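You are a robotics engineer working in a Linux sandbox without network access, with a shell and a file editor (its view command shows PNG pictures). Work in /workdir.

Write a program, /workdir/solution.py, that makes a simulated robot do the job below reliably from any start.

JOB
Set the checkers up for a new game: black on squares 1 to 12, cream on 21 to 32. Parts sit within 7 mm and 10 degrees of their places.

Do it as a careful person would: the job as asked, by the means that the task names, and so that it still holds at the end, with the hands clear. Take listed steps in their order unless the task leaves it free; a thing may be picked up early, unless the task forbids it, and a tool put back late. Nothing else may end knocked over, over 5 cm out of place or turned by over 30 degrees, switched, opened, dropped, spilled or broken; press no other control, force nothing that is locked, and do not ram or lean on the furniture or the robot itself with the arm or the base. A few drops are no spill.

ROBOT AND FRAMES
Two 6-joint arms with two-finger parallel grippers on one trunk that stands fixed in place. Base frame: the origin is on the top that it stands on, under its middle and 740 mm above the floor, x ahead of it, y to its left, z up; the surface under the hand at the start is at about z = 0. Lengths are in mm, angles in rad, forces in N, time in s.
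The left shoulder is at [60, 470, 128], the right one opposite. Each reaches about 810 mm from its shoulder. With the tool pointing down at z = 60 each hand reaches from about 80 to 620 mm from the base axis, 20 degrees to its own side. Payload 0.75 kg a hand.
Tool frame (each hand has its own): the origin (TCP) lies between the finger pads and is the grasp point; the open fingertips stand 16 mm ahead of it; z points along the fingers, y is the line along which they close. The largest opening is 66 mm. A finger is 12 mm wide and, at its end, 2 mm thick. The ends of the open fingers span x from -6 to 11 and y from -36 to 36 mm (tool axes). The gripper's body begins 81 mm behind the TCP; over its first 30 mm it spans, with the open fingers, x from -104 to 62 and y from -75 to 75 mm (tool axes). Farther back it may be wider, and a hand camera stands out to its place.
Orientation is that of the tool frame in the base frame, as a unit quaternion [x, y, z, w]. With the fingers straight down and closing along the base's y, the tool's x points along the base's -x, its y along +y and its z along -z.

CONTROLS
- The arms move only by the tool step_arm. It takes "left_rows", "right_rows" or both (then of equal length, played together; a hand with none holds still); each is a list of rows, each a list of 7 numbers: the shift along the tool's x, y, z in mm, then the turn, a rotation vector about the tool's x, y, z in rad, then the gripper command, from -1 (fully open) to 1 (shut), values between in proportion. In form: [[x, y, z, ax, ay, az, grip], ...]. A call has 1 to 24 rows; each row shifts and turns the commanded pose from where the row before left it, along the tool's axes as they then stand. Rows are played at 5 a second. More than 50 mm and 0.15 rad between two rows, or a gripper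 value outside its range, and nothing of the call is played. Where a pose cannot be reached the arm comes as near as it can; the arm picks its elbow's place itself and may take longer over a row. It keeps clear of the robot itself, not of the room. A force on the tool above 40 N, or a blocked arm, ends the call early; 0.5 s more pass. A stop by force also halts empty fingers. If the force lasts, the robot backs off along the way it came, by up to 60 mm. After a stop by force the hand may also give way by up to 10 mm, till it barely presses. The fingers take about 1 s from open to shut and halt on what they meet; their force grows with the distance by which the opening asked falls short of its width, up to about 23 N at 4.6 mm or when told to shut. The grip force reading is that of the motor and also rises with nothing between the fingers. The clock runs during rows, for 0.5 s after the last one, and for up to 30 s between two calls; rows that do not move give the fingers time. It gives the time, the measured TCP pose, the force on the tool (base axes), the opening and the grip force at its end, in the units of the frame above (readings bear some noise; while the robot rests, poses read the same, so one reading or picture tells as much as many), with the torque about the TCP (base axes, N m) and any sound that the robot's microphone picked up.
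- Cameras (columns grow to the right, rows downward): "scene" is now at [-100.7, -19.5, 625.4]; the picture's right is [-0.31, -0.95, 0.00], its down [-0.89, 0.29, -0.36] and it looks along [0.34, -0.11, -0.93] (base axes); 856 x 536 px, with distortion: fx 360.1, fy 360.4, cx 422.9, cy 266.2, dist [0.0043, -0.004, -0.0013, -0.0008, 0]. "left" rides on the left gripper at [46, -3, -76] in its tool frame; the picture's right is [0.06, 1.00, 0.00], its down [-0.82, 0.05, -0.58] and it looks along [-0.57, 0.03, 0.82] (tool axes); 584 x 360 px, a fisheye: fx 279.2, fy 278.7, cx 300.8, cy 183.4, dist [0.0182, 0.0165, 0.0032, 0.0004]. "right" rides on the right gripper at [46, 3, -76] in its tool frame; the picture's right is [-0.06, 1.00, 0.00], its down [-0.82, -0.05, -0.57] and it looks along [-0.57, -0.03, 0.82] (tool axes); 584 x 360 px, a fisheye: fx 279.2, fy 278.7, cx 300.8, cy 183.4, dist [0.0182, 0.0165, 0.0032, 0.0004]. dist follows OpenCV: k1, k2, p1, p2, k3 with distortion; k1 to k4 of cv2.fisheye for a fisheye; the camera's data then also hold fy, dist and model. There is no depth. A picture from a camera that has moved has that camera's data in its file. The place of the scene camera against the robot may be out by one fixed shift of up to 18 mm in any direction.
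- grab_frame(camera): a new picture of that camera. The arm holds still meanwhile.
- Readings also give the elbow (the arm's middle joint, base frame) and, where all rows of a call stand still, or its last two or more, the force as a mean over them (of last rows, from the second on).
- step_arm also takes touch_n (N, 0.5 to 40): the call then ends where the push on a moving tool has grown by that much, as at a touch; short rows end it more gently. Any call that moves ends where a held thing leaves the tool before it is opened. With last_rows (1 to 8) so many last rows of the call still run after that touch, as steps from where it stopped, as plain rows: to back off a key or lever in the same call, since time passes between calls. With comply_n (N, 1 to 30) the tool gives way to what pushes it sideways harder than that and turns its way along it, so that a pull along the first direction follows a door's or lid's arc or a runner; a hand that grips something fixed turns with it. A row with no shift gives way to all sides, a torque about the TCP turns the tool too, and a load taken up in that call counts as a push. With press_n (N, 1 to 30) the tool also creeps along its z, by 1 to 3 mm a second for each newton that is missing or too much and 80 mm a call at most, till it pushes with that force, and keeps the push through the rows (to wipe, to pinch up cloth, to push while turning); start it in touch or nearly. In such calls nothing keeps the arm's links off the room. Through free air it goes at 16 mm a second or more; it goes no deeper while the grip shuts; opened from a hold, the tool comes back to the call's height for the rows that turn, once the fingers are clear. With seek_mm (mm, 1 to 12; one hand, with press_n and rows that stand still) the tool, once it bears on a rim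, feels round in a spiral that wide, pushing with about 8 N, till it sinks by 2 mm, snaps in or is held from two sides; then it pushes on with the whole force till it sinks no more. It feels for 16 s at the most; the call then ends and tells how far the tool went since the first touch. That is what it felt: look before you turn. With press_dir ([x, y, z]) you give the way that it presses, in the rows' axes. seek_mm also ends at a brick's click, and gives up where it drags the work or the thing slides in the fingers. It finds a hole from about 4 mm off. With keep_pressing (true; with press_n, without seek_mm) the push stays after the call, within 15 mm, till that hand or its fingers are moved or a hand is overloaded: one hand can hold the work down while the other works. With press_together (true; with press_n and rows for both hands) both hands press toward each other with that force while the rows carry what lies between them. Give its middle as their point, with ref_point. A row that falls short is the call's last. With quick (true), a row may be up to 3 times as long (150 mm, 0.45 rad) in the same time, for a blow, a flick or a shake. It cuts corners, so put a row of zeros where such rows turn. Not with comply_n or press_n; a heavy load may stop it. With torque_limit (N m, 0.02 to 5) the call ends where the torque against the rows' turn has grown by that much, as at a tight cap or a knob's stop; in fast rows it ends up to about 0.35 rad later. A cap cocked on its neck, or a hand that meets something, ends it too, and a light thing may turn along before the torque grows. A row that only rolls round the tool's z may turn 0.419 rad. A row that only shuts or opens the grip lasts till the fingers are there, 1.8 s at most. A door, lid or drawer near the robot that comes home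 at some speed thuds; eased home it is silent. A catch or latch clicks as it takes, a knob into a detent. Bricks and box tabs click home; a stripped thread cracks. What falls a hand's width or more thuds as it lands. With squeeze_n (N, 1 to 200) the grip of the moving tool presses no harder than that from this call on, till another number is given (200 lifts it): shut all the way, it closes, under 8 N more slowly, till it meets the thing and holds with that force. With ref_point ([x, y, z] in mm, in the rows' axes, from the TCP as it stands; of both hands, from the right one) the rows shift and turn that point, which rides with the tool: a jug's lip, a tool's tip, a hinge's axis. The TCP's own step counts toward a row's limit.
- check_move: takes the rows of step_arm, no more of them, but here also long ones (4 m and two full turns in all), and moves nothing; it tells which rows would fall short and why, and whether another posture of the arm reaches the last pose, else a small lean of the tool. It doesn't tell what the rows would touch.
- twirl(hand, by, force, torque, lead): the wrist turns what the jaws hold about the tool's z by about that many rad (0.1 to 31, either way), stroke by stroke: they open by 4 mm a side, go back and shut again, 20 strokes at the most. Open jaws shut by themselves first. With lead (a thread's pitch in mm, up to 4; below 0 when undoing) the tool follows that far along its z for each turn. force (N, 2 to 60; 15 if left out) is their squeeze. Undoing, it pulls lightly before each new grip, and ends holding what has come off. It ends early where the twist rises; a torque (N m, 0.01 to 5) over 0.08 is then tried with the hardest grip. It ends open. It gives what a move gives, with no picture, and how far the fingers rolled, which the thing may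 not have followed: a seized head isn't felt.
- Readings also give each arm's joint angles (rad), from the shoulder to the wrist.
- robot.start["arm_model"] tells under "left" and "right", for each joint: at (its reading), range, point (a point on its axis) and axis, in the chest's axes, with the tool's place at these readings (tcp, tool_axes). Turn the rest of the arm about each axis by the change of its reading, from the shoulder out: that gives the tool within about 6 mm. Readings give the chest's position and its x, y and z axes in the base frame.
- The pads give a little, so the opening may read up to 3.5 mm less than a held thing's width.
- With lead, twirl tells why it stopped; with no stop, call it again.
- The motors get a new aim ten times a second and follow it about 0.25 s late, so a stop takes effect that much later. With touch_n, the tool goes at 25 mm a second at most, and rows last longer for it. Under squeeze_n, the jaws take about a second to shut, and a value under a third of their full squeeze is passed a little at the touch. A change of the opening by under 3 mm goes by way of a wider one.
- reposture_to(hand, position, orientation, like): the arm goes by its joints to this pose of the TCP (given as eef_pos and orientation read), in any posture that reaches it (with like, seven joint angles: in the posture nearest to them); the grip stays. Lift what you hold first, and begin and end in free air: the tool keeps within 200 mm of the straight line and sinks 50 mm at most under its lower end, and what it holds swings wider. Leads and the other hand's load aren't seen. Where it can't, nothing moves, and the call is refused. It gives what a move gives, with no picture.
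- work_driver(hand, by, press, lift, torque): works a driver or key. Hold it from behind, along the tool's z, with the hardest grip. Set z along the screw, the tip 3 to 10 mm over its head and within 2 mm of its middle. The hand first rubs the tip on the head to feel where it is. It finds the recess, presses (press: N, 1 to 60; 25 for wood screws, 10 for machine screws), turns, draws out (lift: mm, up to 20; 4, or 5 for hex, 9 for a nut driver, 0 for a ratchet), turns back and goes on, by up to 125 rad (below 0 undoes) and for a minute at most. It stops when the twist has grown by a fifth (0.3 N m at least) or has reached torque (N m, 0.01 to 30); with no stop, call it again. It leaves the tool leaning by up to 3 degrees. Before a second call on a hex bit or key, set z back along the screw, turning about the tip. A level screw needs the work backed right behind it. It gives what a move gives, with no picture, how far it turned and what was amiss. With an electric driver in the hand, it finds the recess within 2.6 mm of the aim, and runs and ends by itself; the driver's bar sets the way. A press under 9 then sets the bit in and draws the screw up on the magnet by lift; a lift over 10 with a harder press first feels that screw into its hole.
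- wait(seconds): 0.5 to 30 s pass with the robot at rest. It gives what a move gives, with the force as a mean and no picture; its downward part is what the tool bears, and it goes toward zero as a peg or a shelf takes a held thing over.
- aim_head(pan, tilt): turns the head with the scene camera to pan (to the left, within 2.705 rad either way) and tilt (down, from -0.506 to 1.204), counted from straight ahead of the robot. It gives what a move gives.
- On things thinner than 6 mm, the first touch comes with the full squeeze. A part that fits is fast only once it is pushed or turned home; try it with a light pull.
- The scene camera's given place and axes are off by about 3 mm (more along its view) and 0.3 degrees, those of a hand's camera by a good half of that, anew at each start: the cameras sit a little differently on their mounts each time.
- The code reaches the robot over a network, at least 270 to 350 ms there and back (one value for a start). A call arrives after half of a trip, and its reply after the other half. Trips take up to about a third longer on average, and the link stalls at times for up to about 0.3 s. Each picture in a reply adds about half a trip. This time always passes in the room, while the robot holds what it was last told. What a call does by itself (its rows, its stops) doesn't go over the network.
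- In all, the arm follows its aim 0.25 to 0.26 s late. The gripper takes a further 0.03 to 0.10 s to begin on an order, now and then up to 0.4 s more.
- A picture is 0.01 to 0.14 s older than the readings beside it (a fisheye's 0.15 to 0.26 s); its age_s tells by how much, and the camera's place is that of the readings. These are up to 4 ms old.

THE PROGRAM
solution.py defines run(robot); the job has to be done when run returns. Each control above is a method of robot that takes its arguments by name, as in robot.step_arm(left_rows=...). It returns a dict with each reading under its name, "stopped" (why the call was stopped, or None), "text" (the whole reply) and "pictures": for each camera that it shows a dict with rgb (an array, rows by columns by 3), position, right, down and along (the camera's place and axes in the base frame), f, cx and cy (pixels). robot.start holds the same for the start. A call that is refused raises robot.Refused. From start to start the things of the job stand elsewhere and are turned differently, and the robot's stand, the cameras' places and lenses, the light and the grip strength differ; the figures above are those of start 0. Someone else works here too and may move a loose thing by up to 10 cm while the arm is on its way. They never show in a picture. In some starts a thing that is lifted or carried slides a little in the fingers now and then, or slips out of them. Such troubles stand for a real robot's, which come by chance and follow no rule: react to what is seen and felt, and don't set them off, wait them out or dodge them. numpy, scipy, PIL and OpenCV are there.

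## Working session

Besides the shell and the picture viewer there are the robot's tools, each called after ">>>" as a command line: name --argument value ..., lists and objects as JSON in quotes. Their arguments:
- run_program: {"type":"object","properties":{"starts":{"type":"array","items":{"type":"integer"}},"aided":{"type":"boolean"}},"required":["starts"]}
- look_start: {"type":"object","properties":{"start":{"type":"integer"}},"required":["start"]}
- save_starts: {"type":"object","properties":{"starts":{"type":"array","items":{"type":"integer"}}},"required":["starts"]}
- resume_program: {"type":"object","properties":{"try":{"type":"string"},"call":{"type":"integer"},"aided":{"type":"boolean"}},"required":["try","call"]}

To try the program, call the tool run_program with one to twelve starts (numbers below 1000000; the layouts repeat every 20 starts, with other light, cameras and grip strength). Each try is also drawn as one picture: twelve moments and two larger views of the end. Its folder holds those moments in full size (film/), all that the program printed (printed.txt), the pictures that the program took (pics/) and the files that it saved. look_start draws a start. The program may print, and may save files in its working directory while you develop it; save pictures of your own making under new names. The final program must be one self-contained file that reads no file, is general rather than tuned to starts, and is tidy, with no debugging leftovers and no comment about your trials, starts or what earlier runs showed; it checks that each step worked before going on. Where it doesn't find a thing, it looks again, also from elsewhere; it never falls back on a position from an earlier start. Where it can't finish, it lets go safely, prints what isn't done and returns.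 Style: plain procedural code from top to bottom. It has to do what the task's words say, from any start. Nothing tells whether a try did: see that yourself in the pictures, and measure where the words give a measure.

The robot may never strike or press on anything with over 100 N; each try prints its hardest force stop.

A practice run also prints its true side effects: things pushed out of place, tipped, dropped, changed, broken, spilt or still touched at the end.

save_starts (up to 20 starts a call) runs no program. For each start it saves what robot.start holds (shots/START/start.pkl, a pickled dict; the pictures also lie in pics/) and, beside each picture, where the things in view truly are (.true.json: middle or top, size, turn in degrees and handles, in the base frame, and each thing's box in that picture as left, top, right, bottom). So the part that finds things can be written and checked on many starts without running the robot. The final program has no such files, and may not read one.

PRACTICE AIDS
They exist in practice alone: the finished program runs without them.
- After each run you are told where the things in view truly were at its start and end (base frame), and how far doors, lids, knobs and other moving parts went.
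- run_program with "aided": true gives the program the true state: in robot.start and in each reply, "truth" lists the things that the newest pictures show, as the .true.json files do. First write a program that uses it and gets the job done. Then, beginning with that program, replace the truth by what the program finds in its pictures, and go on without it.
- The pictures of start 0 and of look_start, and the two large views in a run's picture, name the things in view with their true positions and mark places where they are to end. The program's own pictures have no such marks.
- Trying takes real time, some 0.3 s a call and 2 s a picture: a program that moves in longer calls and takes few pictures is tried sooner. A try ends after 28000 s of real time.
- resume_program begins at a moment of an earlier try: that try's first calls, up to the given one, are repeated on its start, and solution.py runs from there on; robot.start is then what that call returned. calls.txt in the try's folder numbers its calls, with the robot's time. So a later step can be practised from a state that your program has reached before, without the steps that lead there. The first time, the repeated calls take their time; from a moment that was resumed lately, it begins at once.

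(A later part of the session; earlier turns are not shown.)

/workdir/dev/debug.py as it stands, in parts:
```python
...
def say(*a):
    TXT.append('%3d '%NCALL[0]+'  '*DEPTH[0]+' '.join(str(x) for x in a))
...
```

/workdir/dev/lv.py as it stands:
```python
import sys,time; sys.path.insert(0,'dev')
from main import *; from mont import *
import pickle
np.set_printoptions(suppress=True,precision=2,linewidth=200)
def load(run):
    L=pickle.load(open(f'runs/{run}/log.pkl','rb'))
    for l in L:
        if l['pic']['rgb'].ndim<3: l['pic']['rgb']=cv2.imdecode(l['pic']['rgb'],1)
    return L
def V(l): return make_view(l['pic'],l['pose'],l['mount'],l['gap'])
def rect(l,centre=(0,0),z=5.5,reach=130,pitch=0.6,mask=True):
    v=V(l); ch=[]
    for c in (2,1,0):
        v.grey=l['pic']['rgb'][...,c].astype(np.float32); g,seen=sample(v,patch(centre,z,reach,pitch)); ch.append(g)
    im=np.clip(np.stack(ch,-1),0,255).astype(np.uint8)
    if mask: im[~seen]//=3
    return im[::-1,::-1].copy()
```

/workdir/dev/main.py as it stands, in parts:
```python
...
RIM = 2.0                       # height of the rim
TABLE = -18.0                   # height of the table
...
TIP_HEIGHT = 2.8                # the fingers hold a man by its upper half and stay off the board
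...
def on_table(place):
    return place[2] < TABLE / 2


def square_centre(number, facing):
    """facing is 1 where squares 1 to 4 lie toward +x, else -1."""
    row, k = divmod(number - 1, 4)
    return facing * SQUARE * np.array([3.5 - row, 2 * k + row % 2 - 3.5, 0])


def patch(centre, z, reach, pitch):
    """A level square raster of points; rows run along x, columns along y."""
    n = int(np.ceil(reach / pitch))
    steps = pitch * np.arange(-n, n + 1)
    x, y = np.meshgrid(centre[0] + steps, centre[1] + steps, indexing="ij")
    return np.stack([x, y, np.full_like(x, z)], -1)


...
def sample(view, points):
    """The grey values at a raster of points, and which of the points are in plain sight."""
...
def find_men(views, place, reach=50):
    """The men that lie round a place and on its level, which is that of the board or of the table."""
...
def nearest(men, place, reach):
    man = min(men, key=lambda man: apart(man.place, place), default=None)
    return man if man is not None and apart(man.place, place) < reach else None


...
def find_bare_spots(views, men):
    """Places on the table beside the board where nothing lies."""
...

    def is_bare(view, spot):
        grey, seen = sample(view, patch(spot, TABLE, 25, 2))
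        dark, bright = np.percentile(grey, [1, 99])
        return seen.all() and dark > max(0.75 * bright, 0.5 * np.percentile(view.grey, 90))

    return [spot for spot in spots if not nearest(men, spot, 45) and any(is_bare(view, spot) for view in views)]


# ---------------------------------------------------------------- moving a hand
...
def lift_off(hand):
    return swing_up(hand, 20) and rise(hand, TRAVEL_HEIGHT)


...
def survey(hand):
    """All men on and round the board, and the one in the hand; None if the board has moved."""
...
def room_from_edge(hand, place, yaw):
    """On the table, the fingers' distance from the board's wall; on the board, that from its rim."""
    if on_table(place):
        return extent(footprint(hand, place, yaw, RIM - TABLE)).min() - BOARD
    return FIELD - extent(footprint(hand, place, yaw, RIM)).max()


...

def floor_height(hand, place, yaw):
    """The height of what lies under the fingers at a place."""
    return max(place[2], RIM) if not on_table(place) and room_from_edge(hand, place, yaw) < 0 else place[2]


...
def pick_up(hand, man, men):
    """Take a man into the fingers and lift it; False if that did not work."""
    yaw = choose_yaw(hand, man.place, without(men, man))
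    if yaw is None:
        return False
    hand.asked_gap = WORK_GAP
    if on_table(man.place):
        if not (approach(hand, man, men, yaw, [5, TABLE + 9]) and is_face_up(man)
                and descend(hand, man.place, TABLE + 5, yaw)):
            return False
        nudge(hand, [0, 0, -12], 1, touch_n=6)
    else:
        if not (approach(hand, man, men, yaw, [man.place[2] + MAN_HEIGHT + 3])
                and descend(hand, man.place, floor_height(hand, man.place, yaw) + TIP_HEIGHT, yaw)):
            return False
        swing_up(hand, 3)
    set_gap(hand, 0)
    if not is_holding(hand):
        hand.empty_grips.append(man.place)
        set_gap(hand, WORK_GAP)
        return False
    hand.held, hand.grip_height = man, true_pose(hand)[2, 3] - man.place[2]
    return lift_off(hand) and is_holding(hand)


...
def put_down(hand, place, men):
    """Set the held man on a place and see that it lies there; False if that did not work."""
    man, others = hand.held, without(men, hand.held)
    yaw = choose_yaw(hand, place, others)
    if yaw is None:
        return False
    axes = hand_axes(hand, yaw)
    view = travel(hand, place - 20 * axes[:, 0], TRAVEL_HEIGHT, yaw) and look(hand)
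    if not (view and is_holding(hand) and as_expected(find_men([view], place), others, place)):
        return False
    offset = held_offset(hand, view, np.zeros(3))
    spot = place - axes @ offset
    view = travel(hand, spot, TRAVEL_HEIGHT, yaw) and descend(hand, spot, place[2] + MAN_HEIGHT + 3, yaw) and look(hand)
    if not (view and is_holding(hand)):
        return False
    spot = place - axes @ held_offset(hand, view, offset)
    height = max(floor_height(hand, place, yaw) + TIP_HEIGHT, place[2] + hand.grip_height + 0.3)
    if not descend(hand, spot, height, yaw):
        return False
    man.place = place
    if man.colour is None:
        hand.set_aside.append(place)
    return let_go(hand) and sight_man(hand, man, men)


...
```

View /workdir/pics/m.png

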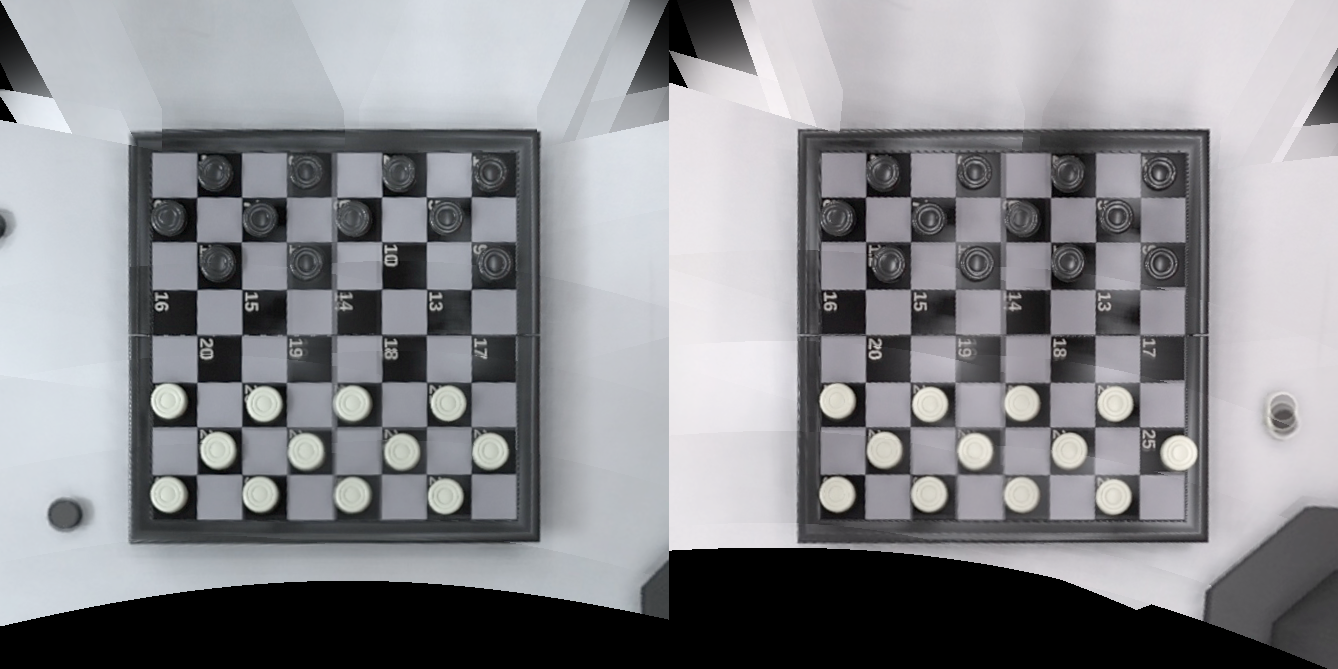

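```bash
cd /workdir; awk '/> fetch/{c++} c==1' runs/042_start11/trace.txt | head -12 | cut -c1-200; grep "bare" runs/042_start11/trace.txt | sed -n '4,7p'; grep -m1 -A0 "find_board" runs/042_start11/trace.txt; echo; awk '$1>=283 && $1<=302 || $1>=574 && $1<=594' runs/042_start67/trace.txt | grep -vE "as_expected|sight_man|descend|whats_left" | cut -c1-170 | grep -E "choose|drive|pick_up|!!" | tail -32
```

```text
504 > fetch   b(67.1,226.3,-18|0.62,0.30)
505   drive [ 0.   0.  15.9] -> at [-77.6 -58.6  95.7] tip 94.8 lag [-2.9 -3.6 -5.9] tilt [-0.5 -1.4] gap 66.0 push -4.5 
506   drive [ 149.6 -200.   115. ] -> at [  73.6 -253.3  215.1] tip 214.6 lag [-3.3  0.2 -1.6] tilt [0.7 0.8] gap 66.0 push -3.5 
509    find_board  = True
509 < fetch  = False
510 drive [-8.5 -1.3 19.7] -> at [  67.3 -254.9  231.9] tip 230.8 lag [-1.2 -0.1 -4.5] tilt [4.1 1.5] gap 66.0 push -3.2 
511 drive [0. 0. 0.] -> at [  67.3 -254.9  232.2] tip 231.1 lag [-1.2 -0.1 -4.2] tilt [4.1 1.6] gap 66.0 push -1.9 
512 drive [  8.5   1.3 -19.7] -> at [  73.9 -253.8  217.5] tip 216.9 lag [-3.  -0.3  0.8] tilt [1.1 0.9] gap 66.0 push -0.1 
513  find_board  = True
513 > survey 
515   drive [-177.6  255.6  -17. ] -> at [-99.6  -6.5 197.2] tip 196.5 lag [ 0.4 -5.5 -2.8] tilt [ 0.  -1.1] gap 66.0 push -2.9 
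516   look #107  n 331 at [-100.9   -4.5  198.2] tip 198.1 dshift [-1.   2.1  0.7] twist [ 1.2 -0.9  3.1]
163   bare 170,-100 170,-50 170,0 170,50 170,100 -50,170 -100,170
441   bare 170,-100 170,-50 170,0 170,50 170,100
504   bare 170,-100 170,-50 170,0 170,50 170,100
540   bare 170,-100 170,-50 170,0 170,50 170,100
  5  find_board  = True

287     drive [  1.3  -0.7 -13.2] -> at [ -70.4 -103.9   17.6] tip 17.4 lag [1.2 0.5 0.8] tilt [0.6 0.4] gap 37.7 push 2.9 
288     drive [-3.6 -2.6 -6.2] -> at [ -74.5 -107.2   10.5] tip 10.4 lag [ 0.9 -0.5 -0.1] tilt [0.4 0.2] gap 37.7 push 2.6 
289     drive [ 0.3  1.  -1.5] -> at [ -74.2 -106.9    9.4] tip 9.3 lag [ 0.9 -1.3  0.4] tilt [0.3 0.2] gap 37.7 push 2.8 
290     drive [ 0.   0.7 -0.8] -> at [ -74.4 -106.2    9.1] tip 9.0 lag [ 0.6 -1.3  0.9] tilt [0.4 0.2] gap 37.7 push 3.3 
292     drive [ 0.3 -0.1 -3.3] -> at [ -73.5 -105.6    6.2] tip 6.1 lag [ 1.3 -0.3  1. ] tilt [0.3 0.2] gap 37.7 push 3.2 
293     drive [-0.8 -0.7 -1.3] -> at [ -74.4 -106.2    4.5] tip 4.4 lag [ 1.2 -0.3  0.7] tilt [0.4 0.2] gap 37.7 push 3.4 
294   drive [1.3 1.3 3. ] -> at [ -74.2 -105.8    4.9] tip 4.7 lag [ 0.1 -1.2 -2. ] tilt [0.9 0.2] gap 37.7 push -1.0 
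295   drive [0. 0. 0.] -> at [ -74.3 -105.2    5. ] tip 4.9 lag [-0.  -0.6 -1.9] tilt [0.9 0.5] gap 0.2 push -0.2 
296   drive [0. 0. 0.] -> at [ -74.4 -105.3    5. ] tip 4.7 lag [-0.1 -0.7 -1.9] tilt [0.9 0.5] gap 38.1 push 0.7 
296 < pick_up  = False
297 drive [ 7.4  7.5 20.6] -> at [-67.5 -98.2  24.3] tip 22.1 lag [-1.3 -0.6 -3.2] tilt [5.4 4.7] gap 38.1 push -4.5 
298 drive [0.  0.  4.5] -> at [ -68.8 -100.1   26.5] tip 24.4 lag [-2.4 -2.6 -5.5] tilt [5.1 4.5] gap 38.1 push -5.1 
299 drive [ 0.   0.  68.7] -> at [ -69.8 -100.3   94.1] tip 91.9 lag [-3.3 -2.8 -6.6] tilt [5.  4.7] gap 38.1 push -4.0 
300 drive [141.1 -91.4 115. ] -> at [  64.2 -201.2  213.3] tip 213.2 lag [-2.2 -0.4 -2.4] tilt [ 1.6 -0.1] gap 38.1 push -3.8 
574 > pick_up  c(-71.0,-105.9,0|0.81,0.50)
575    choose_yaw  [ -71.  -105.9    0. ] = 0.52
576   drive [-111.8  -81.6   -0.3] -> at [ -70.7 -105.5   28. ] tip 27.9 lag [ 0.3  0.4 -4. ] tilt [0.2 0. ] gap 38.4 push -0.9 
578     drive [ -1.9  -0.8 -13.4] -> at [ -71.  -106.8   17.8] tip 17.7 lag [ 0.7  0.  -0.3] tilt [0.6 0.5] gap 38.4 push 3.6 
579     drive [-0.6  0.3 -6.4] -> at [ -72.5 -106.9   11.6] tip 11.5 lag [-0.2 -0.5 -0.1] tilt [0.6 0.4] gap 38.4 push 3.8 
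580     drive [ 0.9  0.6 -2.1] -> at [ -71.8 -106.4    9.8] tip 9.7 lag [-0.5 -0.6  0.2] tilt [0.6 0.4] gap 38.4 push 2.9 
581     drive [ 0.3  0.1 -1.2] -> at [ -71.7 -106.3    8.7] tip 8.6 lag [-0.6 -0.6  0.3] tilt [0.5 0.4] gap 38.4 push 3.8 
583     drive [ 0.5 -0.5 -3. ] -> at [ -70.3 -105.8    5.6] tip 5.5 lag [0.4 0.3 0.1] tilt [0.5 0.4] gap 38.4 push 3.7 
584     drive [ 0.   0.  -0.7] -> at [ -70.5 -105.9    5.4] tip 5.3 lag [0.2 0.1 0.6] tilt [0.5 0.4] gap 38.4 push 3.4 
585   drive [1.1 1.3 3. ] -> at [ -70.5 -105.9    5.3] tip 5.2 lag [-1.  -1.1 -2.5] tilt [0.5 0.4] gap 38.4 push -3.0 
586   drive [0. 0. 0.] -> at [ -69.7 -106.3    5.6] tip 5.5 lag [-0.1 -1.4 -2.2] tilt [0.9 0.5] gap 0.0 push 0.6 
587   drive [0. 0. 0.] -> at [ -69.9 -106.2    5.6] tip 5.5 lag [-0.3 -1.4 -2.2] tilt [0.9 0.5] gap 37.9 push 0.1 
587 < pick_up  = False
588 drive [ 6.7  7.3 20.6] -> at [-63.4 -99.8  25. ] tip 23.7 lag [-1.1 -1.8 -3.4] tilt [5.  4.6] gap 37.9 push -3.3 
589 drive [0.  0.  3.6] -> at [ -65.6 -101.5   26.6] tip 25.4 lag [-3.1 -3.6 -5.4] tilt [4.7 4.4] gap 37.9 push -5.0 
590 drive [ 0.   0.  68.6] -> at [ -65.1 -100.9   95.7] tip 94.4 lag [-2.7 -3.  -5. ] tilt [4.9 4.6] gap 37.9 push -3.2 
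591 drive [ 140.5 -102.3  115. ] -> at [  65.9 -211.   211.3] tip 211.1 lag [-3.3  0.7 -4.3] tilt [1.8 0.2] gap 37.9 push -4.5 
594   drive [-177.5  208.2  -17. ] -> at [-103.1    3.7  197.8] tip 197.4 lag [-3.  -5.4 -2.2] tilt [ 0.1 -0.6] gap 65.7 push -2.6 
```

```bash
cd /workdir; python - <<'E'
s=open('dev/main.py').read()
def rep(a,b,n=1):
    global s
    assert s.count(a)==n,(a,s.count(a))
    s=s.replace(a,b)
rep('''def floor_height(hand, place, yaw):
    """The height of what lies under the fingers at a place."""
    return max(place[2], RIM) if not on_table(place) and room_from_edge(hand, place, yaw) < 0 else place[2]
''','''def work_height(hand, place, yaw):
    """How low the fingers go at a place; where they pass over the rim, they just clear it."""
    over_rim = not on_table(place) and room_from_edge(hand, place, yaw) < 0
    return max(place[2] + TIP_HEIGHT, RIM + 1.3) if over_rim else place[2] + TIP_HEIGHT
''')
rep("floor_height(hand, man.place, yaw) + TIP_HEIGHT","work_height(hand, man.place, yaw)")
rep("floor_height(hand, place, yaw) + TIP_HEIGHT","work_height(hand, place, yaw)")
rep('''
    def is_bare(view, spot):
        grey, seen = sample(view, patch(spot, TABLE, 25, 2))
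        dark, bright = np.percentile(grey, [1, 99])
        return seen.all() and dark > max(0.75 * bright, 0.5 * np.percentile(view.grey, 90))

    return [spot for spot in spots if not nearest(men, spot, 45) and any(is_bare(view, spot) for view in views)]
''','''    quarters = [(x, y, 0) for x in (-12, 12) for y in (-12, 12)]

    def is_bare(view, centre):
        grey, seen = sample(view, patch(centre, TABLE, 14, 2))
        dark, bright = np.percentile(grey, [1, 99])
        return seen.all() and dark > max(0.75 * bright, 0.5 * np.percentile(view.grey, 90))

    return [spot for spot in spots if not nearest(men, spot, 45)
            and all(any(is_bare(view, spot + quarter) for view in views) for quarter in quarters)]
''')
open('dev/main.py','w').write(s)
E
awk 'length>120' dev/main.py
cat > /tmp/a.py <<'E'
exec(open('dev/lv.py').read())
import glob
for r in ['042_start11','042_start67','042_start56']+['041_start%d'%k for k in range(210,220)]:
    L=load(r); vs=[V(l) for l in L[:9]]; men=find_men(vs,np.array([0,0,TABLE]),260)
    print(r,[(m.colour[0],*m.place[:2].round().tolist()) for m in men],' '.join('%.0f,%.0f'%tuple(p[:2]) for p in find_bare_spots(vs,men)))
E
python /tmp/a.py
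cat > dev/exp17.py <<'E'

_set_up=set_up
def set_up(hand,helper):
    men=survey(hand)
    for n,d in ((25,(0,-13)),(24,(0,12)),(2,(12,0)),(1,(8,-8)),(31,(-15,0))):
        c=square_centre(n,hand.facing); man=nearest(men,c,8)
        if not (pick_up(hand,man,men) and put_down(hand,c+[*d,0],men)):
            lift_off(hand); men=survey(hand)
            if hand.held: put_down(hand,c+[*d,0],men)
    say('SCRAMBLED')
    return _set_up(hand,helper)
E
cat dev/main.py dev/debug.py dev/exp17.py > solution.py; python -c "import ast;ast.parse(open('solution.py').read())"
```

```text
042_start11 [('c', 92.0, -196.0), ('b', 73.0, 220.0)] 170,-100 170,-50 170,0 170,50 170,100 100,170 50,170 0,170 -50,170 -100,170
042_start67 [('c', 35.0, -189.0), ('c', 99.0, 170.0)] 170,-100 170,-50 170,0 170,50 170,100 50,170 0,170 -50,170 -100,170 -50,-170 100,-170
042_start56 [('b', -17.0, 226.0), ('c', 113.0, -139.0)] 170,-100 170,0 170,50 170,100 50,170 0,170 -50,170 -100,170 -100,-170 -50,-170 -0,-170 50,-170
041_start210 [('c', 95.0, -187.0), ('b', 92.0, 166.0)] 170,-100 170,-50 170,0 170,50 170,100 0,170 -50,170 -100,170 -100,-170 -50,-170 -0,-170 50,-170
041_start211 [('c', 92.0, -195.0), ('b', 73.0, 220.0)] 170,-100 170,-50 170,0 170,50 170,100 100,170 50,170 0,170 -50,170 -100,170 -100,-170
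041_start212 [('c', 39.0, 223.0), ('b', 165.0, 142.0), ('c', 119.0, -143.0)] 170,-100 170,-50 170,0 170,50 100,170 50,170 0,170 -50,170 -100,170 -50,-170 -0,-170 50,-170
041_start213 [('c', 93.0, -164.0), ('c', -35.0, 259.0)] 170,-100 170,-50 170,0 170,50 170,100 100,170 50,170 0,170 -50,170 -100,170
041_start214 [('c', 158.0, 172.0), ('c', 137.0, -90.0)] 170,-50 170,0 170,50 170,100 100,170 50,170 0,170 -50,170 -100,170 -100,-170
041_start215 [('c', 47.0, -164.0), ('c', 99.0, 172.0), ('b', 166.0, -58.0)] 170,0 170,50 170,100 50,170 0,170 -50,170 -100,170
041_start216 [('b', -17.0, 224.0), ('c', -154.0, 86.0), ('c', 112.0, -139.0)] 170,-100 170,-50 170,0 170,50 170,100 100,170 50,170 0,170 -50,170 -100,170 -100,-170 -50,-170 -0,-170 50,-170
041_start217 [('c', 33.0, -196.0), ('b', 54.0, 182.0)] 170,-100 170,-50 170,0 170,50 170,100 100,170 0,170 -50,170 -100,170 -100,-170 -50,-170 100,-170
041_start218 [('c', 83.0, -168.0), ('b', -149.0, 212.0)] 170,-100 170,-50 170,0 170,50 170,100 100,170 50,170 0,170 -50,170 -100,170 -100,-170 -50,-170 -0,-170
041_start219 [('c', -83.0, 224.0), ('c', 140.0, -57.0), ('b', 110.0, 206.0)] 170,-100 170,0 170,50 170,100 50,170 0,170 -50,170 -100,170 -100,-170 -50,-170 -0,-170 50,-170 100,-170
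```

>>> run_program --starts '[67,3]'

```text
start 67: the program ran to its end; ended at 1030 s after 787 calls; force stops 0; side effects: none; picture: runs/043_start67/film.png
truly, at the start (base frame, mm): checker middle [351.0, -312.0, 21.0], turned 4.0 degrees; checker middle [351.0, -256.0, 21.0], turned -68.0 degrees; checker middle [351.0, -201.0, 21.0], turned -33.0 degrees; checker middle [351.0, -145.0, 21.0], turned -170.0 degrees; checker middle [323.0, -229.0, 21.0], turned -28.0 degrees; checker middle [323.0, -173.0, 21.0], turned 18.0 degrees; checker middle [324.0, -118.0, 21.0], turned 91.0 degrees; checker middle [156.0, -284.0, 21.0], turned 104.0 degrees; checker middle [157.0, -229.0, 21.0], turned -132.0 degrees; checker middle [158.0, -173.0, 21.0], turned -86.0 degrees; checker middle [158.0, -118.0, 21.0], turned -5.0 degrees; checker middle [184.0, -312.0, 21.0], turned -61.0 degrees; checker middle [184.0, -201.0, 21.0], turned -107.0 degrees; checker middle [212.0, -229.0, 21.0], turned -17.0 degrees; checker middle [214.0, -118.0, 21.0], turned -79.0 degrees; checker middle [270.0, -284.0, 21.0], turned -128.0 degrees
truly, at the end (base frame, mm): checker middle [351.0, -317.0, 21.0], turned 7.0 degrees; checker middle [352.0, -260.0, 21.0], turned -69.0 degrees; checker middle [355.0, -205.0, 21.0], turned -35.0 degrees; checker middle [356.0, -150.0, 21.0], turned -172.0 degrees; checker middle [325.0, -232.0, 21.0], turned -30.0 degrees; checker middle [327.0, -176.0, 21.0], turned 16.0 degrees; checker middle [330.0, -121.0, 21.0], turned 89.0 degrees; checker middle [157.0, -281.0, 21.0], turned 102.0 degrees; checker middle [160.0, -226.0, 21.0], turned -134.0 degrees; checker middle [162.0, -172.0, 21.0], turned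 -85.0 degrees; checker middle [164.0, -115.0, 21.0], turned -7.0 degrees; checker middle [212.0, -285.0, 21.0], turned -78.0 degrees; checker middle [187.0, -199.0, 21.0], turned -109.0 degrees; checker middle [214.0, -228.0, 21.0], turned -19.0 degrees; checker middle [217.0, -118.0, 21.0], turned -81.0 degrees; checker middle [294.0, -315.0, 21.0], turned -33.0 degrees
The checkers are set up.
calls 787 surveys 5 picks 21 fails 1 cpu 81

start 3: the program ran to its end; ended at 1000 s after 751 calls; force stops 0; side effects: none; picture: runs/043_start3/film.png
truly, at the start (base frame, mm): checker middle [351.0, -262.0, 21.0], turned 4.0 degrees; checker middle [351.0, -206.0, 21.0], turned -68.0 degrees; checker middle [351.0, -151.0, 21.0], turned -33.0 degrees; checker middle [351.0, -95.0, 21.0], turned -170.0 degrees; checker middle [323.0, -179.0, 21.0], turned -28.0 degrees; checker middle [323.0, -123.0, 21.0], turned 18.0 degrees; checker middle [324.0, -68.0, 21.0], turned 91.0 degrees; checker middle [156.0, -234.0, 21.0], turned 104.0 degrees; checker middle [157.0, -179.0, 21.0], turned -132.0 degrees; checker middle [158.0, -123.0, 21.0], turned -86.0 degrees; checker middle [158.0, -68.0, 21.0], turned -5.0 degrees; checker middle [184.0, -262.0, 21.0], turned -61.0 degrees; checker middle [184.0, -151.0, 21.0], turned -107.0 degrees; checker middle [212.0, -179.0, 21.0], turned -17.0 degrees; checker middle [214.0, -68.0, 21.0], turned -79.0 degrees; checker middle [270.0, -234.0, 21.0], turned -128.0 degrees
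truly, at the end (base frame, mm): checker middle [348.0, -274.0, 21.0], turned 6.0 degrees; checker middle [343.0, -218.0, 21.0], turned -65.0 degrees; checker middle [344.0, -162.0, 21.0], turned -31.0 degrees; checker middle [342.0, -107.0, 21.0], turned -168.0 degrees; checker middle [317.0, -191.0, 21.0], turned -26.0 degrees; checker middle [315.0, -135.0, 21.0], turned 20.0 degrees; checker middle [314.0, -80.0, 21.0], turned 93.0 degrees; checker middle [152.0, -251.0, 21.0], turned 106.0 degrees; checker middle [151.0, -196.0, 21.0], turned -130.0 degrees; checker middle [148.0, -143.0, 21.0], turned -83.0 degrees; checker middle [148.0, -85.0, 21.0], turned -4.0 degrees; checker middle [180.0, -280.0, 21.0], turned -54.0 degrees; checker middle [177.0, -167.0, 21.0], turned -105.0 degrees; checker middle [206.0, -194.0, 21.0], turned -15.0 degrees; checker middle [202.0, -84.0, 21.0], turned -77.0 degrees; checker middle [290.0, -276.0, 21.0], turned -37.0 degrees
The checkers are set up.
calls 751 surveys 5 picks 19 fails 0 cpu 78
```

```bash
cd /workdir && ls && ls dev && wc -l dev/main.py && cat dev/main.py | sed -n 1,400p
```

```text
dev
pics
runs
shots
solution.py
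start0
a_geom.py
b_men.py
data_0.pkl
data_10.pkl
data_14.pkl
data_16.pkl
data_18.pkl
data_3.pkl
data_5.pkl
data_8.pkl
debug.py
exp10.py
exp11.py
exp12.py
exp13.py
exp14.py
exp15.py
exp16.py
exp17.py
exp2.py
exp3.py
exp4.py
exp5.py
exp6.py
exp7.py
exp8.py
exp9.py
exp_base.py
exp_common.py
fails.py
kick.py
lv.py
main.py
main_v1.py
main_v2.py
main_v3.py
main_v4.py
main_v5.py
mont.py
odd.pkl
push.py
rel.py
relock.py
scramble.py
show.py
story.py
sum.py
t1.py
t10.py
t11.py
t12.py
t13.py
t14.py
t15.py
t16.py
t17.py
t18.py
t19.py
t2.py
t20.py
t21.py
t22.py
t23.py
t24.py
t25.py
t26.py
t27.py
t28.py
t29.py
t3.py
t30.py
t31.py
t32.py
t33.py
t34.py
t35.py
t36.py
t37.py
t38.py
t39.py
t4.py
t5.py
t6.py
t7.py
t8.py
t9.py
verify.py
vis0.py
996 dev/main.py
"""Set the checkers up for a new game: black on squares 1 to 12, cream on 21 to 32.

The head camera finds the board. From then on the board's own grid tells, in every hand
picture, where the fingers truly are; the arm's readings only bridge the way between pictures.
The men are moved one at a time, and after anything unexpected the whole board is looked over anew.
A man that does not lie face up is put aside on the table, and a spare takes its place.

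Board frame: origin in the middle of the playing surface, x from one player to the other, z up.
Pinch frame: the tool's axes, with the origin midway between the ends of the fingers.
Poses are 4 x 4 matrices, lengths are in mm.
"""
from types import SimpleNamespace

import cv2
import numpy as np
from scipy.optimize import least_squares
from scipy.spatial.transform import Rotation

SQUARE = 27.75
FIELD = 4 * SQUARE              # half the width of the playing field
BOARD = 125.0                   # half the width of the board with its rim
RIM = 2.0                       # height of the rim
TABLE = -18.0                   # height of the table
MAN_RADIUS = 10.5
MAN_HEIGHT = 5.5
HOMES = {"black": range(1, 13), "cream": range(21, 33)}
MIDDLE = range(13, 21)
AT_HOME = 4.0                   # a man farther than this from its place is set anew
CLEAR = 0.33                    # rings that show more strongly than this leave no doubt of a man
CLEAR_FACE = 0.22               # and inner rings stronger than this no doubt that it lies face up

PINCH = np.array([4.0, 0.0, 16.0])      # the pinch point in the tool frame
DOWN = np.diag([-1.0, 1.0, -1.0])       # the tool's axes with the fingers straight down
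PAD = 5.0                       # half the width of a finger's end
FULL_GAP = 66.0
WORK_GAP = 38.0
SQUEEZE = 4.0                   # in N; a light grip shifts the board least
TIP_HEIGHT = 2.8                # the fingers hold a man by its upper half and stay off the board
TRAVEL_HEIGHT = 32.0
ARM_RANGE = 578.0               # how far from its shoulder a hand works with the fingers down
MAX_CREEP = 30.0                # a board that has crept farther than this is drawn back
ATTEMPTS = 4                    # a place is given up after so many failures there


# ---------------------------------------------------------------- geometry

def frame(axes, origin):
    pose = np.eye(4)
    pose[:3, :3], pose[:3, 3] = axes, origin
    return pose


def transform(pose, points):
    return np.asarray(points) @ pose[:3, :3].T + pose[:3, 3]


def turn(yaw):
    return Rotation.from_euler("z", yaw).as_matrix()


def yaw_of(pose):
    return np.arctan2(pose[1, 0], pose[0, 0])


def apart(a, b):
    return np.linalg.norm(np.asarray(a)[..., :2] - np.asarray(b)[..., :2], axis=-1)


def extent(points):
    """How far out from the board's middle the points lie, along the board's axes."""
    return np.abs(np.asarray(points)[..., :2]).max(-1)


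def on_table(place):
    return place[2] < TABLE / 2


def square_centre(number, facing):
    """facing is 1 where squares 1 to 4 lie toward +x, else -1."""
    row, k = divmod(number - 1, 4)
    return facing * SQUARE * np.array([3.5 - row, 2 * k + row % 2 - 3.5, 0])


def patch(centre, z, reach, pitch):
    """A level square raster of points; rows run along x, columns along y."""
    n = int(np.ceil(reach / pitch))
    steps = pitch * np.arange(-n, n + 1)
    x, y = np.meshgrid(centre[0] + steps, centre[1] + steps, indexing="ij")
    return np.stack([x, y, np.full_like(x, z)], -1)


# ---------------------------------------------------------------- pictures

def camera_pose(picture):
    axes = np.array([picture["right"], picture["down"], picture["along"]], float).T
    return frame(Rotation.from_matrix(axes).as_matrix(), picture["position"])


def make_view(picture, pose, mount=None, gap=None):
    """A picture with its camera's pose; mount is a hand camera's pose in the pinch frame."""
    grey = picture["rgb"].mean(2, dtype=np.float32)
    return SimpleNamespace(picture=picture, grey=grey, pose=pose, mount=mount, gap=gap)


def sample(view, points):
    """The grey values at a raster of points, and which of the points are in plain sight."""
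    picture, k = view.picture, view.picture["dist"]
    rays = (points - view.pose[:3, 3]) @ view.pose[:3, :3]
    x, y = (rays[..., i] / np.maximum(rays[..., 2], 1e-3) for i in (0, 1))
    r2 = np.minimum(x * x + y * y, 4.0) + 1e-12
    if picture["model"] == "fisheye":
        t = np.arctan(np.sqrt(r2))
        scale = t * np.polyval([*k[::-1], 1], t * t) / np.sqrt(r2)
        u, v = x * scale, y * scale
    else:
        scale = np.polyval([k[4], k[1], k[0], 1], r2)
        u = x * scale + 2 * k[2] * x * y + k[3] * (r2 + 2 * x * x)
        v = y * scale + 2 * k[3] * x * y + k[2] * (r2 + 2 * y * y)
    u = (picture["f"] * u + picture["cx"]).astype(np.float32)
    v = (picture["fy"] * v + picture["cy"]).astype(np.float32)
    grey = np.maximum(cv2.remap(view.grey, u, v, cv2.INTER_CUBIC, borderMode=cv2.BORDER_REPLICATE), 0)
    seen = (r2 < 2.6) & (u > 1) & (v > 1) & (u < view.grey.shape[1] - 2) & (v < view.grey.shape[0] - 2)
    if view.mount is not None:
        seen &= ~behind_fingers(view, rays)
    return grey, seen


def behind_fingers(view, rays):
    """Which of a hand camera's rays meet the fingers, or a man that they hold."""
    rays = rays @ view.mount[:3, :3].T
    hit = view.mount[:3, 3] - rays * view.mount[2, 3] / np.maximum(rays[..., 2:], 1e-3)
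    ahead, beside = -hit[..., 0], np.abs(hit[..., 1]) - view.gap / 2
    inner_edge = np.maximum(ahead - PAD, 0) * (0.04 + 0.0064 * view.gap) - 1.5
    fingers = (ahead > 0.2 * beside - PAD - 3) & (beside > inner_edge)
    return fingers | ((view.gap < 2.4 * MAN_RADIUS) & (apart(hit, (0, 0)) < 1.5 * MAN_RADIUS))


def measure_mount(picture, mount):
    """A hand camera's true pose in the pinch frame, from the outlines of the wide open fingers.

    None unless both stand out against plain, bright ground.
    """
    view, corners = make_view(picture, mount), []
    for side in (1, -1):
        points = patch((0, side * FULL_GAP / 2), 0, 10, 0.1)[:, ::side]
        grey, _ = sample(view, points)
        dark, bright = np.percentile(grey, [10, 75])
        finger = grey < (dark + bright) / 2
        if bright < 1.6 * dark + 10 or finger[-1].any() or finger[:, 0].any():
            return None
        corner = max(np.flatnonzero(finger.any(1))[-1], 70)
        edge = points[0, finger[corner - 70:corner - 20].argmax(1), 1]
        if edge.std() > 0.3:
            return None
        corners.append([points[corner, 0, 0] - PAD, edge.mean(), 0])
    skew, spacing, _ = np.subtract(*corners)
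    if abs(skew) > 1 or abs(spacing - FULL_GAP) > 4:
        return None
    return frame(mount[:3, :3], (mount[:3, 3] - np.mean(corners, 0)) * FULL_GAP / spacing - [0, 0, 0.2])


# ---------------------------------------------------------------- finding the board

def search_grid(view, reach, yaws):
    """The pose, within reach of the origin, at which the 49 inner corners of the grid show best."""
    pitch = SQUARE / 12
    grey, seen = sample(view, patch((0, 0), 0, reach + 1.5 * FIELD, pitch))
    level = np.log(cv2.GaussianBlur(grey, (0, 0), 0.5) + 10)
    middle, n = len(level) // 2, int(reach / pitch)
    distance = apart(patch((0, 0), 0, n, 1), (0, 0)) * pitch
    best, found = -np.inf, None
    for yaw in yaws:
        warp = cv2.getRotationMatrix2D((middle, middle), -np.degrees(yaw), 1)
        image = cv2.warpAffine(level, warp, level.shape)
        valid = cv2.erode(cv2.warpAffine(seen.astype(np.float32), warp, level.shape), np.ones((5, 5)))[2:-2, 2:-2] > 0.9
        diagonals = (image[:-4, :-4], image[4:, 4:]), (image[:-4, 4:], image[4:, :-4])
        corner = [valid * (np.clip(4 * np.minimum(*light) - 2 * np.maximum(*light) - sum(dark), 0, 1) - 0.4)
                  for light, dark in (diagonals, diagonals[::-1])]
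        total = np.zeros(distance.shape, np.float32)
        for i in range(-3, 4):
            for j in range(-3, 4):
                row, col = middle - 2 - n + 12 * i, middle - 2 - n + 12 * j
                total += corner[(i + j) % 2][row:row + 2 * n + 1, col:col + 2 * n + 1]
        total = cv2.GaussianBlur(total, (0, 0), 1.2) - 0.6 * distance / reach
        i, j = np.unravel_index(total.argmax(), total.shape)
        if total[i, j] > best:
            best, found = total[i, j], frame(turn(yaw), turn(yaw) @ [(i - n) * pitch, (j - n) * pitch, 0])
    return found


def grid_edges(lines=range(-3, 4)):
    """Points on the squares' edges, with their normals from dark to light; lines -4 and 4 border the field."""
    along = [(j + t) * SQUARE for j in range(-4, 4) for t in (0.15, 0.5, 0.85)]
    across = np.array([[i * SQUARE, a, 0] for i in lines for a in along])
    points = np.vstack([across, across[:, [1, 0, 2]]])
    normals = np.repeat(np.eye(3)[:2], len(across), 0)
    normals[np.floor((points + normals) / SQUARE).sum(1) % 2 == 1] *= -1
    return points, normals


def edges_in_sight(view):
    return sample(view, grid_edges()[0][None])[1].sum()


def fit_grid(view, stiffness):
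    """Adjust the view's pose till the grid lies on the edges in the picture; count the edges that fit.

    stiffness holds the camera's tilt to what was expected.
    """
    points, normals = grid_edges()
    expected = view.pose[2, :3].copy()
    for reach in (8, 5, 3, 1.5):
        pitch = max(reach / 10, 0.25)
        offsets = np.arange(-reach - 1.5, reach + 1.6, pitch)
        profile, seen = sample(view, points[:, None] + offsets[:, None] * normals[:, None])
        slope = cv2.GaussianBlur(np.gradient(profile, axis=1), (0, 0), sigmaX=0.7 / pitch, sigmaY=0.01)
        k = slope[:, 1:-1].argmax(1) + 1
        before, peak, after = (slope[np.arange(len(k)), k + d] for d in (-1, 0, 1))
        bend = np.minimum(before - 2 * peak + after, -1e-6)
        offset = offsets[k] + pitch * np.clip((before - after) / bend / 2, -1, 1)
        use = seen.all(1) & (np.abs(offset) < reach)
        if use.sum() < 12:
            return 0
        use &= peak >= 0.3 * np.percentile(peak[use], 70)
        rays = (points + offset[:, None] * normals - view.pose[:3, 3])[use] @ view.pose[:3, :3]

        def adjusted(x):
            return frame(Rotation.from_rotvec(x[3:] / 200).as_matrix() @ view.pose[:3, :3], view.pose[:3, 3] + x[:3])

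        def misfit(x):
            pose = adjusted(x)
            ways = rays @ pose[:3, :3].T
            hits = pose[:3, 3] - ways * pose[2, 3] / ways[:, 2:]
            off = ((hits - points[use]) * normals[use]).sum(1)
            return np.append(off / np.hypot(1, 4 * off / reach), stiffness * (pose[2, :3] - expected))

        fit = least_squares(misfit, np.zeros(6), max_nfev=30)
        view.pose = adjusted(fit.x)
    return (np.abs(fit.fun[:-3]) < 0.3).sum()


def recount(view):
    """The shift by whole squares at which most of the grid's edges show; none where that is doubtful."""
    points, normals = grid_edges(range(-4, 5))

    def support(shift):
        (light, dark), seen = sample(view, np.array([points + 1.5 * normals, points - 1.5 * normals]) + shift)
        return np.where(light > 1.1 * dark + 2, 1, -1)[seen.all(0)].sum() - 4 * shift.any()

    shifts = [SQUARE * np.array([i, j, 0]) for i in range(-2, 3) for j in range(-2, 3) if (i + j) % 2 == 0]
    return max(shifts, key=support)


def lock_on(view, reach, max_yaw, stiffness):
    """Correct the view's pose by the grid, if that shows within reach and max_yaw degrees of its expected place."""
    expected = view.pose
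    view.pose = np.linalg.inv(search_grid(view, reach, np.radians(np.arange(-max_yaw, max_yaw + 1, 2.5)))) @ view.pose
    fit_grid(view, stiffness)
    view.pose[:3, 3] -= recount(view)
    if fit_grid(view, stiffness) >= max(30, 0.35 * edges_in_sight(view)):
        return True
    view.pose = expected
    return False


def read_facing(views, men):
    """Which way round the board lies: each number is printed in the corner toward square 4."""
    votes = []
    for number in range(1, 33):
        centre = square_centre(number, 1)
        if all(apart(man.place, centre) > 2 * MAN_RADIUS for man in men):
            for view in views:
                corners = [sample(view, patch(centre + side * np.array([8, 8, 0]), 0, 4, 0.5)) for side in (1, -1)]
                if all(seen.all() for _, seen in corners):
                    votes.append(corners[0][0].std() - corners[1][0].std())
    return 1 if np.sign(votes).sum() >= 0 else -1


def square_places(men, facing):
    """Where a man belongs on each square: midway between its middle and the line of the men that lie on theirs."""
    centres = {number: square_centre(number, facing) for number in range(1, 33)}
    offsets = [man.place - centre for man in men for centre in centres.values()]
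    shift = np.median([offset for offset in offsets if np.linalg.norm(offset) < AT_HOME] or [np.zeros(3)], 0)
    return {number: centre + shift / 2 for number, centre in centres.items()}


# ---------------------------------------------------------------- finding the men

def arc_field(grey, pitch, faint):
    """The doubled direction of the edges and ridges in an image; of length 1 where they are not faint."""
    level = cv2.GaussianBlur(np.log(grey + 20), (0, 0), 0.35 / pitch)
    gx, gy = np.gradient(level, pitch)
    (gxx, gxy), gyy = np.gradient(gx, pitch), np.gradient(gy, pitch, axis=1)
    field = (gx + 1j * gy) ** 2 + 10 * (gxx - gyy + 2j * gxy) * (gxx + gyy)
    return field / (np.abs(field) + faint ** 2)


def sample_from_above(view, points, margin):
    """The grey values at a raster of points, and weights that favour those seen from straight above."""
    grey, seen = sample(view, points)
    sight = view.pose[:3, 3] - points
    steep = sight[..., 2] ** 2 / (sight ** 2).sum(-1)
    return grey, cv2.erode(seen.astype(np.float32), np.ones((margin, margin))) * steep ** 8


def roundness(arcs, pitch, inner, outer):
    """For each point of a raster, how well the arcs between two radii run round it."""
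    x, y, _ = patch((0, 0), 0, outer, pitch).transpose(2, 0, 1)
    band = (np.hypot(x, y) > inner) & (np.hypot(x, y) < outer)
    return sum(cv2.filter2D(part, -1, band * np.sin(n * np.arctan2(y, x)) / band.sum(), borderType=cv2.BORDER_CONSTANT)
               for n, part in zip((2, 4), arcs))


def find_rings(views, points, faint):
    """The men whose tops lie in a raster of points, told by their concentric rings; the clearest first.

    Only slanting arcs count, so the board's own edges do not. face tells how clearly the inner rings show:
    a man's underside is a plain dark disc.
    """
    pitch = apart(points[0, 0], points[0, 1])
    arcs, blend, total = 0, 0, 1e-9
    for view in views:
        grey, weight = sample_from_above(view, points, 5)
        field = arc_field(grey, pitch, faint)
        arcs = arcs + weight * np.array([field.imag, (field ** 2 / (np.abs(field) + 1e-6)).imag])
        blend, total = blend + weight * grey, total + weight
    rings, face = roundness(arcs / total, pitch, 3, MAN_RADIUS + 0.7), roundness(arcs / total, pitch, 2, 5.5)
    blend, covered, men = blend / total, total > 1e-6, []
    while rings.max() > 0.23:
        distance = apart(points, points.reshape(-1, 3)[rings.argmax()])
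        if covered[distance < MAN_RADIUS].mean() > 0.75:
            top = points[(distance < 3) & (rings > 0.8 * rings.max())].mean(0)
            ground = np.percentile(blend[covered & (distance < 30)] + 1, 85)
            shade = np.percentile(blend[covered & (distance < 8)], 30) / ground
            colour = "cream" if shade > (0.4 if on_table(top) else 0.65) else "black"
            men.append(SimpleNamespace(place=top - [0, 0, MAN_HEIGHT], colour=colour,
                                       strength=rings.max(), face=face[distance < 1].mean()))
        rings[distance < 1.3 * MAN_RADIUS] = 0
    return men


def find_men(views, place, reach=50):
    """The men that lie round a place and on its level, which is that of the board or of the table."""
    if on_table(place):
        men = find_rings(views, patch(place, place[2] + MAN_HEIGHT, reach, 0.8), 0.03)
        return [man for man in men if extent(man.place) > BOARD + MAN_RADIUS / 2]
    men = find_rings(views, patch(place, place[2] + MAN_HEIGHT, reach, 0.6), 0.08)
    return [man for man in men if extent(man.place) < BOARD - 3]


def nearest(men, place, reach):
    man = min(men, key=lambda man: apart(man.place, place), default=None)
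    return man if man is not None and apart(man.place, place) < reach else None


def without(men, man):
    return [other for other in men if other is not man]


def is_face_up(man):
    return man.colour == "cream" or man.face > (0.17 if on_table(man.place) else 0.1)


def note_stacked(views, men):
    """Raise the places of those men that lie on top of another, as their parallax tells."""
    sightings = [(view.pose[:3, 3], find_men([view], np.zeros(3), BOARD + 5)) for view in views]
    for man in men:
        terms, shown = [], []
        for camera, seen in sightings:
            slope = (man.place - camera)[:2] / (camera[2] - MAN_HEIGHT)
            found = nearest(seen, man.place, 8)
            if found and np.hypot(*slope) < 1:
                terms += [[1, 0, slope[0]], [0, 1, slope[1]]]
                shown += [*found.place[:2]]
        if len(terms) >= 4:
            x, y, z = np.linalg.lstsq(terms, shown, rcond=None)[0]
            if z > MAN_HEIGHT / 2:
                man.place = np.array([x, y, MAN_HEIGHT])


def find_on_edge(views, men, facing):
    """The men that stand on their edges, told by sharp outlines where the board with the other men has none.

    They, like all that are not face up, have no colour.
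    """
    pitch = 0.6
    points = patch((0, 0), 0, BOARD - 3, pitch)
    cell = np.floor(points[..., :2] / SQUARE)
    local = facing * (points[..., :2] - SQUARE * (cell + 0.5))
    number = (cell.sum(-1) % 2 == 1) & (local[..., 0] > -1.5) & (local[..., 1] > 1.5)
    plain = (np.abs(local) < SQUARE / 2 - 2.5) & (np.abs(points[..., :2]) < FIELD) & ~number[..., None]
    edges, total = 0, 1e-9
    for view in views:
        grey, weight = sample_from_above(view, points, 9)
        slopes = np.stack(np.gradient(cv2.GaussianBlur(np.log(grey + 20), (0, 0), 1), pitch), -1)
        edge = np.clip(np.linalg.norm(slopes * plain, axis=-1) / 0.08 - 1, 0, 1)
        camera = view.pose[:3, 3]
        for man in men:
            top = camera + (man.place - camera) * camera[2] / (camera[2] - man.place[2] - MAN_HEIGHT)
            ends = [[round(end[i] / pitch) + len(points) // 2 for i in (1, 0)] for end in (man.place, top)]
```

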